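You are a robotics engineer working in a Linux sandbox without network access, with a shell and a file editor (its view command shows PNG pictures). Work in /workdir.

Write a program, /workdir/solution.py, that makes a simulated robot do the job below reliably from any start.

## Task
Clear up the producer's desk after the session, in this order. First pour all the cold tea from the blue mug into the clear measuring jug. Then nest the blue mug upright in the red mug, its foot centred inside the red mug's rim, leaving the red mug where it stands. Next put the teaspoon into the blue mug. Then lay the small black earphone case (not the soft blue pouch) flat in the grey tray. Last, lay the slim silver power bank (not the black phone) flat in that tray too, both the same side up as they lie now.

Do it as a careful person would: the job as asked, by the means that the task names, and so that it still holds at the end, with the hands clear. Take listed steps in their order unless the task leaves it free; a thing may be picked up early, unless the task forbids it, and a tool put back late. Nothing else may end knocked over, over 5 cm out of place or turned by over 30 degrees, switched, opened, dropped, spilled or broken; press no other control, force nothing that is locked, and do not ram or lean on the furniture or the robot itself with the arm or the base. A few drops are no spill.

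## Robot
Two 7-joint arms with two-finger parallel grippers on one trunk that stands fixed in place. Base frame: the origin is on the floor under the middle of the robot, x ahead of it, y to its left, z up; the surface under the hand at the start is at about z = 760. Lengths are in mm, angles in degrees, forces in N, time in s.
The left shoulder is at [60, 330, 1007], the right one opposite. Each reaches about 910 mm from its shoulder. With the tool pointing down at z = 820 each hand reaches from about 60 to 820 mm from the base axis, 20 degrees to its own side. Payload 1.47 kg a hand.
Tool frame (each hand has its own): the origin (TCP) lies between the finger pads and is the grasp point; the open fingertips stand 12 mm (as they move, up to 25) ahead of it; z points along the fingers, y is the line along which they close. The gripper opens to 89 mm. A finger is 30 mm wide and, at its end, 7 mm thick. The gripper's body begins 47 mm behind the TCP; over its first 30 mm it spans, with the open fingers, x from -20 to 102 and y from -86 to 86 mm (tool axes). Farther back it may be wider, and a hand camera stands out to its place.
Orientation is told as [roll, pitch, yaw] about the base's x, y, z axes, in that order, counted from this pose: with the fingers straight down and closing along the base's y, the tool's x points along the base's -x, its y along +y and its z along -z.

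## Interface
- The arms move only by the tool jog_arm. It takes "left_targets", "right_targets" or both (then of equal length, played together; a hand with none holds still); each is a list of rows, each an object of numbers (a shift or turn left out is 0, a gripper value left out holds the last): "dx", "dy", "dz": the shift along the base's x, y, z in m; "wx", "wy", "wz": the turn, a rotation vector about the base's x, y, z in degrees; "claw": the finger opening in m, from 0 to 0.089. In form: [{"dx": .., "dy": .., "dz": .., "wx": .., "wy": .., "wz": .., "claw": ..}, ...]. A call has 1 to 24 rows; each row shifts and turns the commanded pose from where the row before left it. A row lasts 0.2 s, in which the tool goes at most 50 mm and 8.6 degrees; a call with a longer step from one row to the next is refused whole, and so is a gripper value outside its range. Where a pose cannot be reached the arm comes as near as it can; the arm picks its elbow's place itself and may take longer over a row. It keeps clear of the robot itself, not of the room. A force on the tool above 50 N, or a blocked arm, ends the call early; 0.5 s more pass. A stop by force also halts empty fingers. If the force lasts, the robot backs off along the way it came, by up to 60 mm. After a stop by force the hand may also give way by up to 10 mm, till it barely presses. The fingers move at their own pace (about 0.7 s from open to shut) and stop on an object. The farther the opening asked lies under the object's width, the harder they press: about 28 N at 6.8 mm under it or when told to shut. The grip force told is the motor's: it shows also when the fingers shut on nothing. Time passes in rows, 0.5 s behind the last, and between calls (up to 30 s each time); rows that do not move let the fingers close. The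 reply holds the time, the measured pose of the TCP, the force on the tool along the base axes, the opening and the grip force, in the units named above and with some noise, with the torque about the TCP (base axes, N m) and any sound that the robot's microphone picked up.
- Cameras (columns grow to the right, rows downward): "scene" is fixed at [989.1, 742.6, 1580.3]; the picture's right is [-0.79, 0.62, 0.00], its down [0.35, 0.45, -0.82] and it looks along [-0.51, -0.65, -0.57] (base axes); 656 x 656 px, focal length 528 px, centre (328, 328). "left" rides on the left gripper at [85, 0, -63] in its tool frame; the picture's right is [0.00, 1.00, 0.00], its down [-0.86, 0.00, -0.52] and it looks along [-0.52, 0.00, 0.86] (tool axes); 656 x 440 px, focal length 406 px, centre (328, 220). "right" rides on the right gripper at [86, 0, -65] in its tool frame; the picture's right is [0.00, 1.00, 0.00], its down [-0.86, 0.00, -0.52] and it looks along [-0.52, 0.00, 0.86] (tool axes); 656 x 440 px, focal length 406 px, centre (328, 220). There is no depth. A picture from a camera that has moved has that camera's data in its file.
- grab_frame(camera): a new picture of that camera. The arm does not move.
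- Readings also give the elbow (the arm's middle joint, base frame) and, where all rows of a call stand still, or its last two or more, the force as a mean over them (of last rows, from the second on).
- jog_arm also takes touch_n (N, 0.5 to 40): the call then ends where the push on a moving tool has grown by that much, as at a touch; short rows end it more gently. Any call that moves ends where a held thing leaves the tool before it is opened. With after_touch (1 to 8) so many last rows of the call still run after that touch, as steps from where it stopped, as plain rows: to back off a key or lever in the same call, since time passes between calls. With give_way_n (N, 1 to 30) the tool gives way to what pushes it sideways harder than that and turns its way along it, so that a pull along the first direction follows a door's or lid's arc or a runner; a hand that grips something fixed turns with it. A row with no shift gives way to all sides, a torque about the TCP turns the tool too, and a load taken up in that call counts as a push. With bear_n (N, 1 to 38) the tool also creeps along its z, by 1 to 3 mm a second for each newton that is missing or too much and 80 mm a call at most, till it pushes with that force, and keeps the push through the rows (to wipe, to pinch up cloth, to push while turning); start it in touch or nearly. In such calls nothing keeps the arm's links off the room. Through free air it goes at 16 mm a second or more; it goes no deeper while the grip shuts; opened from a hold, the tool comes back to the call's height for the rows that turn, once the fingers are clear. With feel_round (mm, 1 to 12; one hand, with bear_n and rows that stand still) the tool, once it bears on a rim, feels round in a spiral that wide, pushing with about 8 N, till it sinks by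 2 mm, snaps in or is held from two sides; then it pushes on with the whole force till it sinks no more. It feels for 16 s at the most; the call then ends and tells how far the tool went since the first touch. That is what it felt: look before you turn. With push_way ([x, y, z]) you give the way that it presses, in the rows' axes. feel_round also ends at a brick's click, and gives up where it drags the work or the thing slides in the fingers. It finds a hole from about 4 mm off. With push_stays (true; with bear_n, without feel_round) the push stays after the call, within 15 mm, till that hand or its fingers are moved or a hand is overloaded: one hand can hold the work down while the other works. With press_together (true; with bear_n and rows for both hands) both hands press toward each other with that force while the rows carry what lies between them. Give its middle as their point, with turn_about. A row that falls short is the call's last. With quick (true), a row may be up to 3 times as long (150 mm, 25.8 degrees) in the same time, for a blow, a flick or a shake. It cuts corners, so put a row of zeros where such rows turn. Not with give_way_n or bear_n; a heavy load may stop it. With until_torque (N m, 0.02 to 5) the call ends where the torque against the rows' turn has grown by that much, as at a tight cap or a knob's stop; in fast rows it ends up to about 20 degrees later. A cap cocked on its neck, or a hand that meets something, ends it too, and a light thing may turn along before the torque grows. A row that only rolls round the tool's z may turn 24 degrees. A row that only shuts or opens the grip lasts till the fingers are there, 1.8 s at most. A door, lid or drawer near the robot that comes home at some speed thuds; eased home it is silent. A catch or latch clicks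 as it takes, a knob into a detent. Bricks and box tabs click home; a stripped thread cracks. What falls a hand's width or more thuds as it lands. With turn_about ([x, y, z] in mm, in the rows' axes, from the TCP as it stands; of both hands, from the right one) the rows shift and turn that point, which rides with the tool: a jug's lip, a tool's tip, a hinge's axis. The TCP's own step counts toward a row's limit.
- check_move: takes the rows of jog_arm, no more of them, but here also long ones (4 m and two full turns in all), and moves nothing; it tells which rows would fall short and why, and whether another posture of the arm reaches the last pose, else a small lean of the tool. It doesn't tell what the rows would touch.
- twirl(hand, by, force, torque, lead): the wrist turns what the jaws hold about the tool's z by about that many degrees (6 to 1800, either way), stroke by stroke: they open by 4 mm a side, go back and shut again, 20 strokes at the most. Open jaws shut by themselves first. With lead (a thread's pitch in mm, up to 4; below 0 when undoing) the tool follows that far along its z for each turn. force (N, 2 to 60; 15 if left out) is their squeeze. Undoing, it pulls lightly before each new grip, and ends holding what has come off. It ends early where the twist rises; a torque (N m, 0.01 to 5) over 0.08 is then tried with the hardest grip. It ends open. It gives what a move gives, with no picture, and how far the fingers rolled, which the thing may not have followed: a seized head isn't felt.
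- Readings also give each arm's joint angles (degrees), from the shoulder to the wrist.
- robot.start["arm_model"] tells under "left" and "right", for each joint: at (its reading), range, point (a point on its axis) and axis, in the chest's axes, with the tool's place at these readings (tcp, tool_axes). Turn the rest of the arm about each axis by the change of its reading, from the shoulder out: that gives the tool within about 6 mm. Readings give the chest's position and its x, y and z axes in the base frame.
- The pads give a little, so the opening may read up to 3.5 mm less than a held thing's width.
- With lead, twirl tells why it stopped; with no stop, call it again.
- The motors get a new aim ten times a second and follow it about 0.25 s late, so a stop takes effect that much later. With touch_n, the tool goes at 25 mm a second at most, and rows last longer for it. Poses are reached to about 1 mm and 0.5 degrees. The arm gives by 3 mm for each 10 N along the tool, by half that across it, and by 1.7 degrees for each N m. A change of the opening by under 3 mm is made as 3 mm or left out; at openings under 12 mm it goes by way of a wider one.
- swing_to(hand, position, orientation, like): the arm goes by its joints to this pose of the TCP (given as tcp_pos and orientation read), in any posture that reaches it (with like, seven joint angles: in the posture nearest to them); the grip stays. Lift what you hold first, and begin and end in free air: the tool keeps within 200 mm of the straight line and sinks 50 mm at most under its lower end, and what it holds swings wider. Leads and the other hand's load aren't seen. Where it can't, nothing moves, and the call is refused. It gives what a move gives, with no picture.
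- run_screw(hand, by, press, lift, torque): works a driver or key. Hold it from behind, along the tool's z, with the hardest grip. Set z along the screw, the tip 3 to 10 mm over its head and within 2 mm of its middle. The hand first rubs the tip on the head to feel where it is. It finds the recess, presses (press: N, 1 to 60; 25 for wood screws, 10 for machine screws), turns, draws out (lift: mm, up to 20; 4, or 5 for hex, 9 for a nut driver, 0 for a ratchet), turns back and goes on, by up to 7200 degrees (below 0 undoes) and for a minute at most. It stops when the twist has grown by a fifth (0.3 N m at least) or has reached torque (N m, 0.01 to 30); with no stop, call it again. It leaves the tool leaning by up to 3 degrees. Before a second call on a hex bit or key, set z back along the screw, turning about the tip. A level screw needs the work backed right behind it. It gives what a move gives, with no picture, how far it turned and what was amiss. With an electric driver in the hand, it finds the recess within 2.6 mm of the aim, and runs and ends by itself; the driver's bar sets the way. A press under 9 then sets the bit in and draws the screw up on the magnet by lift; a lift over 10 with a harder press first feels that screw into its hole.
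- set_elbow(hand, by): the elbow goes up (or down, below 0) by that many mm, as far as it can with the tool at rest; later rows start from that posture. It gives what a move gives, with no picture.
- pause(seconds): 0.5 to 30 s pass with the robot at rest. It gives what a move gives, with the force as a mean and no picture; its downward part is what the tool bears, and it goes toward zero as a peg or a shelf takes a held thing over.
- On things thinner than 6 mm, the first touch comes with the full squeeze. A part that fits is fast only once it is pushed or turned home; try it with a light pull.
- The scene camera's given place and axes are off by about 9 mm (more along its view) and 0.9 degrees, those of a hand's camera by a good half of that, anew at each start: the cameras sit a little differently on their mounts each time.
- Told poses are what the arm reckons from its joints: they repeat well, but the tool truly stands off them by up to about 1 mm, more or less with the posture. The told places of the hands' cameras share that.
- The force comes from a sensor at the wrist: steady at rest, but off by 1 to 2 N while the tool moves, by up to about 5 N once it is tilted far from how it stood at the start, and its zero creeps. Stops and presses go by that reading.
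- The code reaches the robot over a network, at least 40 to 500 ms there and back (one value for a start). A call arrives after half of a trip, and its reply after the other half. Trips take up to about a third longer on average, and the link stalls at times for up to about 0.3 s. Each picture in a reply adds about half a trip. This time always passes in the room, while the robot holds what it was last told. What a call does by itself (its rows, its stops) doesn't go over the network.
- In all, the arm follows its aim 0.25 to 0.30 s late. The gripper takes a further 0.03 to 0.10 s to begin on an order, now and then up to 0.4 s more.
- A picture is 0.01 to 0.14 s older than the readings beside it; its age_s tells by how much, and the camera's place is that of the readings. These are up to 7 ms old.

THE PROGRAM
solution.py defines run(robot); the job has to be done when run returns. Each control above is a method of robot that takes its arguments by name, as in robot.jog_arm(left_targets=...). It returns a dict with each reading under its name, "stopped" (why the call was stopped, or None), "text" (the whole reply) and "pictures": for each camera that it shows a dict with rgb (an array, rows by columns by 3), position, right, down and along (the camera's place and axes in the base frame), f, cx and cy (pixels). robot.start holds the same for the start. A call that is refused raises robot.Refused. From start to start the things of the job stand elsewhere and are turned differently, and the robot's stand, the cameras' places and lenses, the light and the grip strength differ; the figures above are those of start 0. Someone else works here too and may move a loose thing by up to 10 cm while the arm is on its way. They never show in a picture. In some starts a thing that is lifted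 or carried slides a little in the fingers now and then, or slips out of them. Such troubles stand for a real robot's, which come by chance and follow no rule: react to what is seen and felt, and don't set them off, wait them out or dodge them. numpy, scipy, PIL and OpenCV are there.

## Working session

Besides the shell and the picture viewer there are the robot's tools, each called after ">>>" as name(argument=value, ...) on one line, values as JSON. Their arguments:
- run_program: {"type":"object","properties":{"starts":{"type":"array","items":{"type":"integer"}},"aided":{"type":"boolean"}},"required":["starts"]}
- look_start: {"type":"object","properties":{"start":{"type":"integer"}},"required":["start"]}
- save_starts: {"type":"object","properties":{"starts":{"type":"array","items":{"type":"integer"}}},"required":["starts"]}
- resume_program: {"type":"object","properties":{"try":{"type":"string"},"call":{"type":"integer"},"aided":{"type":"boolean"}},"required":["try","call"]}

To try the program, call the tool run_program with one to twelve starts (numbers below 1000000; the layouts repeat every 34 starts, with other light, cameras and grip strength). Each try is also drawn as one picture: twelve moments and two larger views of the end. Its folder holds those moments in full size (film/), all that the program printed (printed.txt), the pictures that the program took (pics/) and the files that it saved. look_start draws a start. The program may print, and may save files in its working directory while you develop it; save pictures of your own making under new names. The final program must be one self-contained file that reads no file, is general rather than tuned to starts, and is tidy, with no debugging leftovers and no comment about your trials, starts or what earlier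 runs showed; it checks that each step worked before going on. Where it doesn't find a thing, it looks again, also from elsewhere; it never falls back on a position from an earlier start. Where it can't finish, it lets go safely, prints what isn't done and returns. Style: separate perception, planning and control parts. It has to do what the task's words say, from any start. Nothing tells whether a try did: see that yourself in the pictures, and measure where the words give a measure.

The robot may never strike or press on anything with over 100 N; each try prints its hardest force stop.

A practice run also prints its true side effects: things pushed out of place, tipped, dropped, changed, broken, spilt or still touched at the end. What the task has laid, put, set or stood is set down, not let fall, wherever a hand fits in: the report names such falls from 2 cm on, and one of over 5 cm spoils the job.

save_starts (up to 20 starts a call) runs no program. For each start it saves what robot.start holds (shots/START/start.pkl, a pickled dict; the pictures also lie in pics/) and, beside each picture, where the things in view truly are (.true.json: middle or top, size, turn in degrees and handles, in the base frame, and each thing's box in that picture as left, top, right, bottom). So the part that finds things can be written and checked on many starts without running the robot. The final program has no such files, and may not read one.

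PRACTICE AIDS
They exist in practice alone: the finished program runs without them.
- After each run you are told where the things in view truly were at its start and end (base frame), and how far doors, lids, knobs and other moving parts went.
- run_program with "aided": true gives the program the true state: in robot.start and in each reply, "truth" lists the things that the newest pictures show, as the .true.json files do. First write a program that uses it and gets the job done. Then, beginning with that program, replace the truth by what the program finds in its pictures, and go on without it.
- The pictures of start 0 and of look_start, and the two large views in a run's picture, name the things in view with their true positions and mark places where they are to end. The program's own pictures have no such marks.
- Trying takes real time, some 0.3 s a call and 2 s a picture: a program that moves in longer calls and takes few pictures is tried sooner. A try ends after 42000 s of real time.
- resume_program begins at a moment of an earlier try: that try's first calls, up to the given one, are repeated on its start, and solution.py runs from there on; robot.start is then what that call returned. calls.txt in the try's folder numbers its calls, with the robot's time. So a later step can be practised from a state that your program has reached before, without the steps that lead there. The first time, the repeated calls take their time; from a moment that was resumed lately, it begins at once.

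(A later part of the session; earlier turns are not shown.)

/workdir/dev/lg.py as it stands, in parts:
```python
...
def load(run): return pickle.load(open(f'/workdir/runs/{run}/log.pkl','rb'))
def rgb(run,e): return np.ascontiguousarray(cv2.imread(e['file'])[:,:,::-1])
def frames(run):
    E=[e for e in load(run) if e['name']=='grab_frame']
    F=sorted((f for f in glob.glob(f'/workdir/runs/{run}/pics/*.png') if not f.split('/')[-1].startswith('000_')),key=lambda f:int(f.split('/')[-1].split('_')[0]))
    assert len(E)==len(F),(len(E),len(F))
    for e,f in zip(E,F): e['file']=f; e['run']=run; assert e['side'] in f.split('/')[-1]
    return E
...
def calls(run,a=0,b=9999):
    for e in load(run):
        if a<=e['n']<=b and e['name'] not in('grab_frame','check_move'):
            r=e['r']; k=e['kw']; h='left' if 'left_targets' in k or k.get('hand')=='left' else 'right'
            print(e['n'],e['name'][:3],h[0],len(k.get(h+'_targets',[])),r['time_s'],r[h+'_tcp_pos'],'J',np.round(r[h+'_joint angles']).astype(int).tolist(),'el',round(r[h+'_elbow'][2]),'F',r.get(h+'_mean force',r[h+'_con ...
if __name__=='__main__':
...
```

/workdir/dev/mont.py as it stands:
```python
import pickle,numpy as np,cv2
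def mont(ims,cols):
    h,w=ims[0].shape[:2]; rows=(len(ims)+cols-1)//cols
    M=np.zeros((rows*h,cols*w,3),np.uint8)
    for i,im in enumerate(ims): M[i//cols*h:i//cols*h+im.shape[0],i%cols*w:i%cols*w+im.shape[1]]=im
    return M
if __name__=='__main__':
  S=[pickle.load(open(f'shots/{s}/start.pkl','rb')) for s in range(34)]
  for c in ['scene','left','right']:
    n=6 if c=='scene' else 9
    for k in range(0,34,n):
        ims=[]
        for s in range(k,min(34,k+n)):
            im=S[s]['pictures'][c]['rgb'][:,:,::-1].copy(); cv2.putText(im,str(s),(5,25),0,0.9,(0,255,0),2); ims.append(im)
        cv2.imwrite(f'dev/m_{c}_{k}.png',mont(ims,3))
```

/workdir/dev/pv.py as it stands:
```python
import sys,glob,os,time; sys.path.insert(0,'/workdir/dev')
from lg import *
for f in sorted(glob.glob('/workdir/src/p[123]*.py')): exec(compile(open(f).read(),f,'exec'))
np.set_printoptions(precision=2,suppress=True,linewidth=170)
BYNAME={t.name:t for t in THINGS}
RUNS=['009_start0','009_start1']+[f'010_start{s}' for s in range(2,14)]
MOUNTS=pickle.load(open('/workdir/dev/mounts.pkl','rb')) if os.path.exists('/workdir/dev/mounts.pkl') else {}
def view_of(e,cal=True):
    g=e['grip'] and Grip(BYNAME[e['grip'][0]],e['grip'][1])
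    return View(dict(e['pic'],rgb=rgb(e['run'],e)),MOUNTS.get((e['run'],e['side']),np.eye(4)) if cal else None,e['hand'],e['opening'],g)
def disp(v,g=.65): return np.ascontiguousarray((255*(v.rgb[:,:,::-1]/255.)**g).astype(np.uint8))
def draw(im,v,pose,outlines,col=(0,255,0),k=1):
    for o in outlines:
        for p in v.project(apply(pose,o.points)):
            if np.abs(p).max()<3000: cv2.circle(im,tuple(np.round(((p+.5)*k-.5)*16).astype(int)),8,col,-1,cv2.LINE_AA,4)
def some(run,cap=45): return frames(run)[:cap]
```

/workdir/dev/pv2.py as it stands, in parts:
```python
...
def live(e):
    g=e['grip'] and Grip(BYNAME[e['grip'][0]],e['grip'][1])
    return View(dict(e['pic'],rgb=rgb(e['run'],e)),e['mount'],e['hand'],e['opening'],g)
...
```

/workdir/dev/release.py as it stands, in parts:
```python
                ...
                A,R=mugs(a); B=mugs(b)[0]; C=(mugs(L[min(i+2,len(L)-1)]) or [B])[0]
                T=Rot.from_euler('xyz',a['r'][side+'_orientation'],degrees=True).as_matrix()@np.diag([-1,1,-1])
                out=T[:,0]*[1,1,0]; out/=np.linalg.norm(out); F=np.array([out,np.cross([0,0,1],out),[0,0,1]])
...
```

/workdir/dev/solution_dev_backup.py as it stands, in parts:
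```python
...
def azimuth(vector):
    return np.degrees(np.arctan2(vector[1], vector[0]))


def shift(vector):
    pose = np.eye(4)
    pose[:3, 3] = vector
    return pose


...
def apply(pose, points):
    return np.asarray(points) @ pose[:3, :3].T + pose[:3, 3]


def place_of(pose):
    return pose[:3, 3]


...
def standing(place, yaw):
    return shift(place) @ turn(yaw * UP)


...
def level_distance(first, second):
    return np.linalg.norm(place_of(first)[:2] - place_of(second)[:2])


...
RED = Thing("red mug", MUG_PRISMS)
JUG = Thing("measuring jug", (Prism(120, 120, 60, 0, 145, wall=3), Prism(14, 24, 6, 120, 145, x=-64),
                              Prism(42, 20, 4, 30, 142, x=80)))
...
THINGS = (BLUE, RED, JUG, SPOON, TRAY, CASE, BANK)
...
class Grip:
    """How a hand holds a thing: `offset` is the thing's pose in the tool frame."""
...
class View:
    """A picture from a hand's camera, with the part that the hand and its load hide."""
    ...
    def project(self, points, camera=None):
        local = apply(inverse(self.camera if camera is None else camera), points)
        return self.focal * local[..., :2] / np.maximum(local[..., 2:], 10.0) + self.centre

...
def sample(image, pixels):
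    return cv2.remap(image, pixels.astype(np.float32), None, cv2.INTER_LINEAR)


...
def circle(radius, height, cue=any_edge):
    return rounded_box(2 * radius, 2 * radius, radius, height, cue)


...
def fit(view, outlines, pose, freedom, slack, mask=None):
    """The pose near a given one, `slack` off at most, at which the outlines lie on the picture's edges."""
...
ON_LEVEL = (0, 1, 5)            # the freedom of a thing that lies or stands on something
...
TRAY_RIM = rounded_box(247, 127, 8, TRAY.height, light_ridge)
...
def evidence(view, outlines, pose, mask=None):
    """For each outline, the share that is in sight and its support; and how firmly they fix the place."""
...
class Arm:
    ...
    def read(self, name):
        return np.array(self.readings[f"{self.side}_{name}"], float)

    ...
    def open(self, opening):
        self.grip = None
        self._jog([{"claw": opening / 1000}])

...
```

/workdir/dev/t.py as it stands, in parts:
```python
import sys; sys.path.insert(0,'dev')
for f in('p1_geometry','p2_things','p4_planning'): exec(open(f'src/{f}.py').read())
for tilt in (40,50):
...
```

View /workdir/dev/v.png

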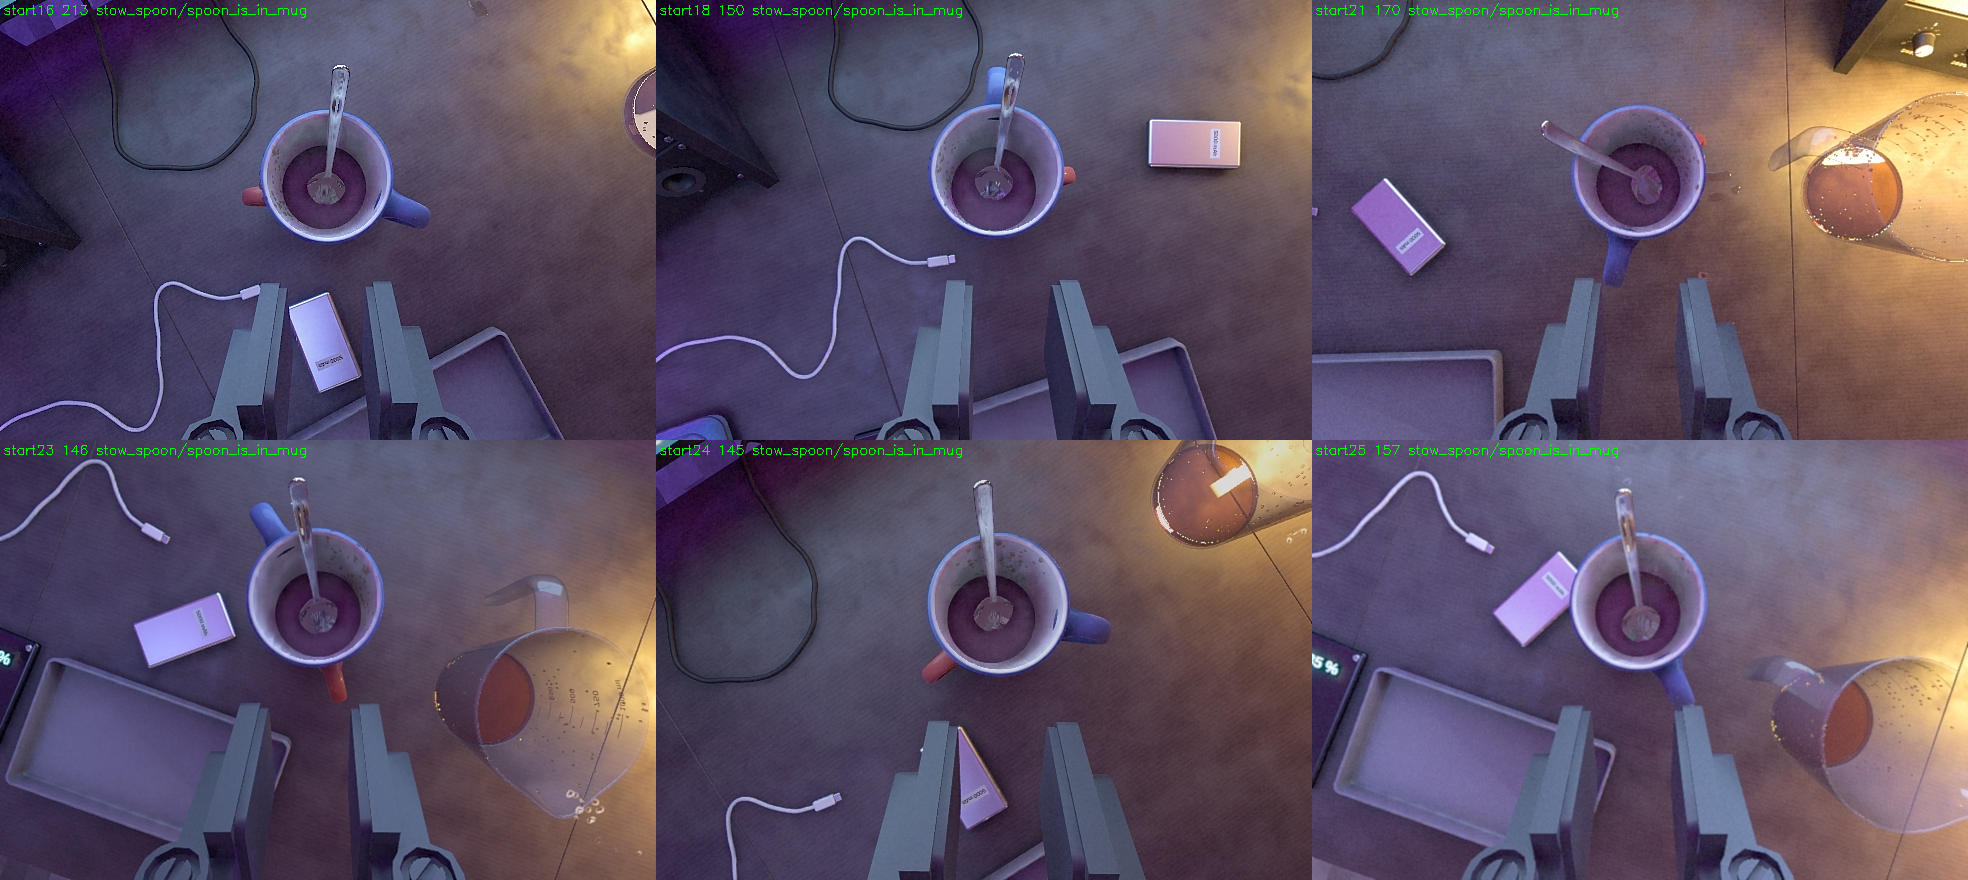

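```bash
cd /workdir && cat > dev/drops.py <<'EOF'
import sys,glob; sys.path.insert(0,'dev')
from lg import *
for f in('p1_geometry','p2_things','p3a_views'): exec(open(f'src/{f}.py').read())
ims=[]
for run in sys.argv[1:]:
    L=load(run); E=frames(run)
    P=[e for e in L if e['name']=='pause' and e['kw']['seconds']==3.0][0]
    g=[e for e in E if e['n']<P['n']][-1]; side=g['side']; r=P['r']
    H=shift(r[side+'_tcp_pos']); H[:3,:3]=Rotation.from_euler('xyz',r[side+'_orientation'],degrees=True).as_matrix()@np.diag([-1,1,-1])
    mug=H@g['grip'][1]; way=azimuth(mug[:3,2]); jug=g['world']['measuring jug']
    xs=np.arange(-190,190,.8); G=np.dstack([*np.meshgrid(xs,-xs),np.zeros((len(xs),len(xs)))]); W=apply(standing(place_of(jug),way),G)
    cand=[]
    for e in E:
        if e['n']>P['n'] and e['mount'] is not None:
            v=View(dict(e['pic'],rgb=rgb(run,e)),e['mount'],e['hand'],e['opening'],e['grip'] and Grip([t for t in THINGS if t.name==e['grip'][0]][0],e['grip'][1]))
            px=v.project(W); cand.append((sample(v.free,px).mean(),e,px))
    cand.sort(key=lambda c:-c[0])
    for c in cand[:2]:
        im=sample(rgb(run,c[1]),c[2]); im=(255*(im[:,:,::-1]/255.)**.7).astype(np.uint8).copy()
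        cv2.circle(im,(len(xs)//2,)*2,75,(0,255,0),1); cv2.putText(im,f"{run} {c[1]['n']}",(3,14),0,.5,(0,255,0)); ims.append(im)
cv2.imwrite('dev/v.png',mont(ims,4))
EOF
python dev/drops.py 015_start16 015_start18 015_start21 015_start23 015_start24 015_start25
```

```text
(no output)
```

View /workdir/dev/v.png

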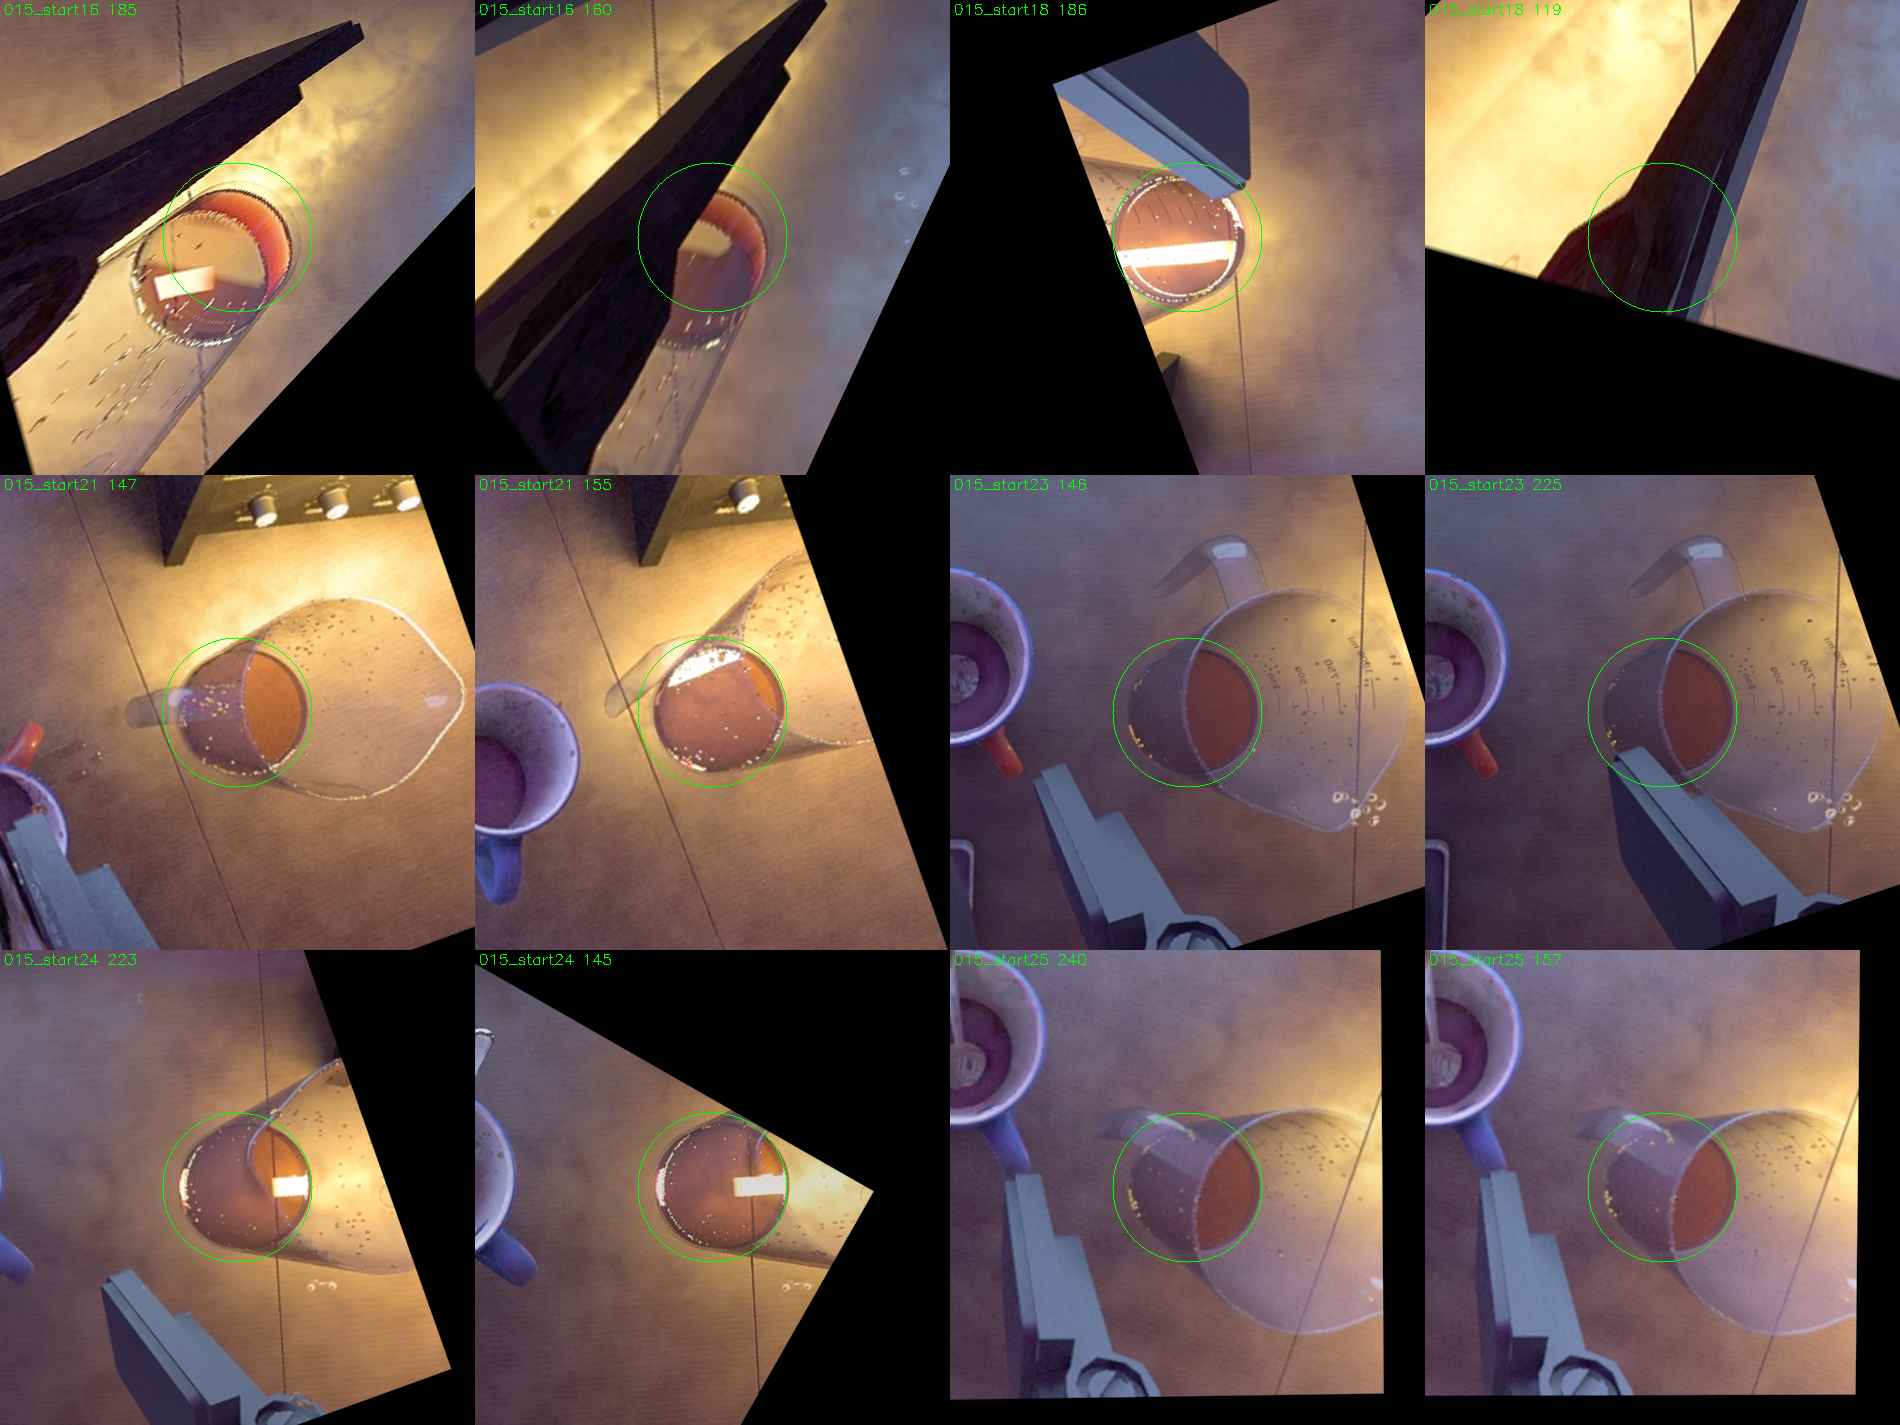

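```bash
cd /workdir && python dev/drops.py 012_start14 012_start17 012_start19 012_start20 012_start22 011_start15; python dev/lg.py c 015_start23 64 88 | cut -c1-150; ls runs/015_start23/film
```

```text
64 jog r 4 135.7 [451.2, -352.5, 855.0] J [42, -14, -60, 153, 53, 32, -117] el 1297 F [-0.1, -0.1, -3.3] g 77.9 
66 jog r 10 138.8 [451.4, -352.5, 998.6] J [20, -32, -37, 146, 25, 48, -84] el 1278 F [-0.3, -0.3, -3.2] g 77.9 
67 jog r 22 144.0 [478.0, -206.3, 999.2] J [-45, -51, 67, 140, 17, 43, 51] el 1208 F [0.0, -0.1, -3.3] g 77.9 
68 jog r 8 146.3 [478.6, -206.8, 1099.5] J [-45, -51, 57, 128, 13, 56, 46] el 1215 F [0.0, -0.3, -3.5] g 77.9 
69 pau r 0 147.5 [478.5, -206.9, 1099.1] J [-45, -51, 57, 128, 13, 56, 46] el 1214 F [-0.07, -0.22, -3.47] g 77.9 
72 jog r 8 150.6 [478.8, -206.6, 990.1] J [-45, -50, 68, 141, 17, 41, 52] el 1209 F [0.3, 0.0, -3.4] g 77.9 
73 jog r 9 153.2 [592.8, -251.8, 1001.9] J [-75, -40, 84, 125, 12, 34, 48] el 1237 F [0.0, 0.1, -3.5] g 77.9 
74 jog r 3 154.5 [592.3, -252.1, 989.7] J [-76, -39, 85, 126, 13, 33, 48] el 1236 F [0.1, -0.2, -3.6] g 77.9 
75 pau r 0 155.9 [592.4, -252.4, 989.2] J [-76, -39, 85, 126, 13, 33, 47] el 1236 F [-0.08, -0.14, -3.49] g 77.9 
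77 jog r 12 159.5 [592.5, -241.8, 994.8] J [-66, -17, 74, 128, 25, 30, 41] el 1292 F [-0.2, 0.1, -3.5] g 77.9 
78 jog r 23 164.9 [592.6, -255.0, 976.4] J [-56, 0, 52, 128, 69, 44, 6] el 1300 F [0.2, -0.5, -3.2] g 77.9 
79 jog r 23 170.2 [593.6, -288.7, 1008.3] J [-67, 19, 49, 124, 83, 71, 1] el 1272 F [0.4, -0.5, -2.6] g 77.9 
80 pau r 0 173.9 [593.7, -288.7, 1008.7] J [-67, 19, 49, 124, 83, 71, 1] el 1272 F [0.17, -0.32, -2.67] g 77.9 
81 jog r 15 177.7 [592.7, -247.5, 1029.4] J [-61, -13, 59, 124, 56, 45, 20] el 1299 F [-0.1, -0.4, -2.4] g 77.9 
82 jog r 15 181.5 [593.3, -252.1, 1004.1] J [-76, -46, 83, 124, 24, 37, 39] el 1216 F [-0.1, -0.3, -2.7] g 77.9 
83 pau r 0 182.7 [593.3, -252.0, 1004.1] J [-76, -46, 83, 124, 24, 37, 39] el 1216 F [-0.19, -0.22, -2.56] g 77.9 
86 jog r 1 184.4 [592.6, -252.7, 1000.3] J [-76, -46, 83, 125, 24, 36, 39] el 1216 F [0.0, -0.4, -2.6] g 77.9 
87 jog r 12 187.5 [474.4, -179.4, 999.6] J [-6, -31, 30, 154, 42, 17, -30] el 1281 F [-0.3, -0.1, -2.4] g 77.9 
88 pau r 0 188.7 [474.9, -179.4, 999.8] J [-5, -31, 29, 154, 42, 17, -31] el 1282 F [-0.11, -0.43, -2.45] g 77.9 
00_0s.png
01_21s.png
02_47s.png
03_77s.png
04_98s.png
05_132s.png
06_165s.png
07_193s.png
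08_232s.png
09_277s.png
10_347s.png
11_395s.png
```

View /workdir/dev/v.png

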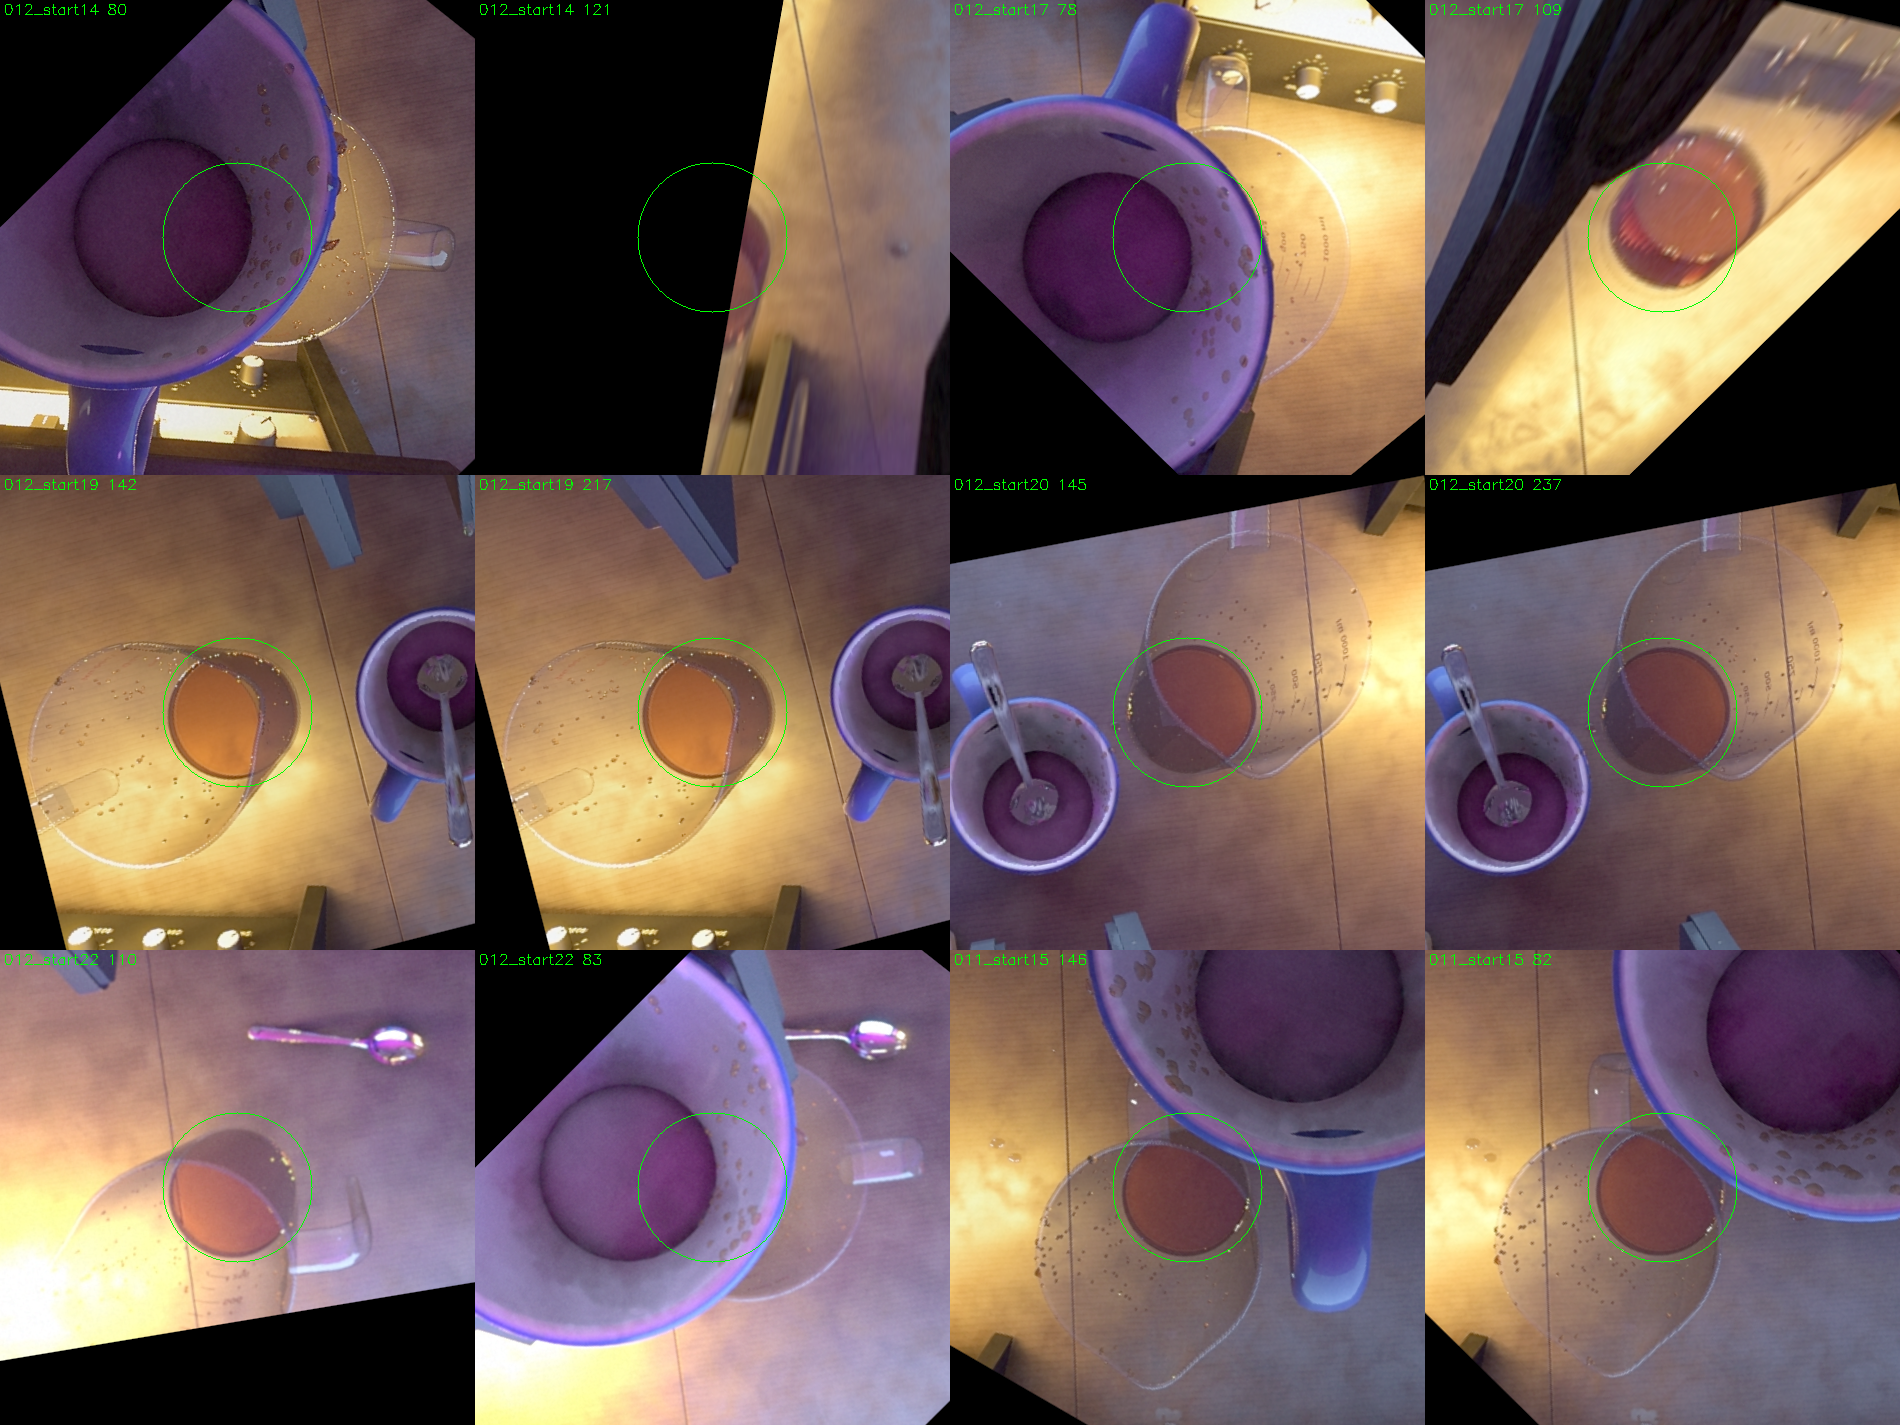

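```bash
cd /workdir && cat dev/pv2.py && cat > dev/t.py <<'EOF'
import sys; sys.path.insert(0,'dev')
from pv2 import *
import glob
for d in sorted(glob.glob('runs/015*')+glob.glob('runs/012*')):
  run=d.split('/')[1]
  for e in frames(run):
    if e['stack'][-2:]==['stow','approach']:
        v=live(e); seed=e['world']['tray']; pose=fit(v,[TRAY_RIM],seed,ON_LEVEL,5)
        i,s,f=evidence(v,[TRAY_RIM],pose)
        print(run,e['n'],e['grip'][0],'in',i.round(2),'sup',s.round(2),'firm %.1f'%f,'err %.1f'%level_distance(pose,e['known']['tray'][0]),[r is not None for w,r in e['finds'] if w=='tray'])
EOF
OMP_NUM_THREADS=1 python dev/t.py
```

```text
exec(open('/workdir/dev/pv.py').read())
for f in sorted(glob.glob('/workdir/src/p[4-9]*.py')): exec(compile(open(f).read(),f,'exec'))
def live(e):
    g=e['grip'] and Grip(BYNAME[e['grip'][0]],e['grip'][1])
    return View(dict(e['pic'],rgb=rgb(e['run'],e)),e['mount'],e['hand'],e['opening'],g)
def frame(run,n): return [e for e in frames(run) if e['n']==n][0]
def world_of(e): return {BYNAME[k]:v for k,v in e['world'].items()}
012_start14 173 earphone case in [0.31] sup [0.73] firm 26.0 err 2.2 [True]
012_start14 230 power bank in [0.36] sup [0.74] firm 31.1 err 1.0 [True]
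012_start17 178 earphone case in [0.29] sup [0.73] firm 20.3 err 2.0 [True]
012_start17 212 power bank in [0.41] sup [0.71] firm 32.4 err 2.2 [True]
012_start19 164 earphone case in [0.28] sup [0.82] firm 23.7 err 1.3 [True]
012_start19 199 power bank in [0.45] sup [0.8] firm 34.5 err 0.8 [True]
012_start20 169 earphone case in [0.3] sup [0.74] firm 24.2 err 3.0 [True]
012_start20 216 power bank in [0.42] sup [0.85] firm 37.0 err 2.0 [True]
012_start22 168 earphone case in [0.29] sup [0.69] firm 21.2 err 4.3 [True]
012_start22 204 power bank in [0.41] sup [0.83] firm 34.8 err 1.6 [True]
015_start16 232 earphone case in [0.3] sup [0.79] firm 24.1 err 1.3 [True]
015_start16 267 power bank in [0.43] sup [0.79] firm 30.8 err 1.9 [True]
015_start18 172 earphone case in [0.31] sup [0.77] firm 28.4 err 2.4 [True]
015_start18 204 power bank in [0.42] sup [0.8] firm 34.7 err 0.4 [True]
015_start21 193 earphone case in [0.28] sup [0.68] firm 19.2 err 1.0 [False]
015_start21 197 earphone case in [0.26] sup [0.76] firm 16.2 err 1.1 [False]
015_start21 202 earphone case in [0.43] sup [0.83] firm 35.3 err 0.5 [True]
015_start21 236 power bank in [0.36] sup [0.71] firm 28.2 err 1.0 [True]
015_start23 169 earphone case in [0.3] sup [0.67] firm 22.8 err 2.5 [True]
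015_start23 204 power bank in [0.34] sup [0.81] firm 33.2 err 0.5 [True]
015_start24 165 earphone case in [0.27] sup [0.74] firm 20.9 err 1.7 [False]
015_start24 169 earphone case in [0.34] sup [0.82] firm 33.3 err 1.9 [True]
015_start24 203 power bank in [0.42] sup [0.9] firm 37.8 err 1.4 [True]
015_start25 181 earphone case in [0.31] sup [0.79] firm 28.4 err 1.0 [True]
015_start25 216 power bank in [0.43] sup [0.88] firm 37.7 err 0.2 [True]
```

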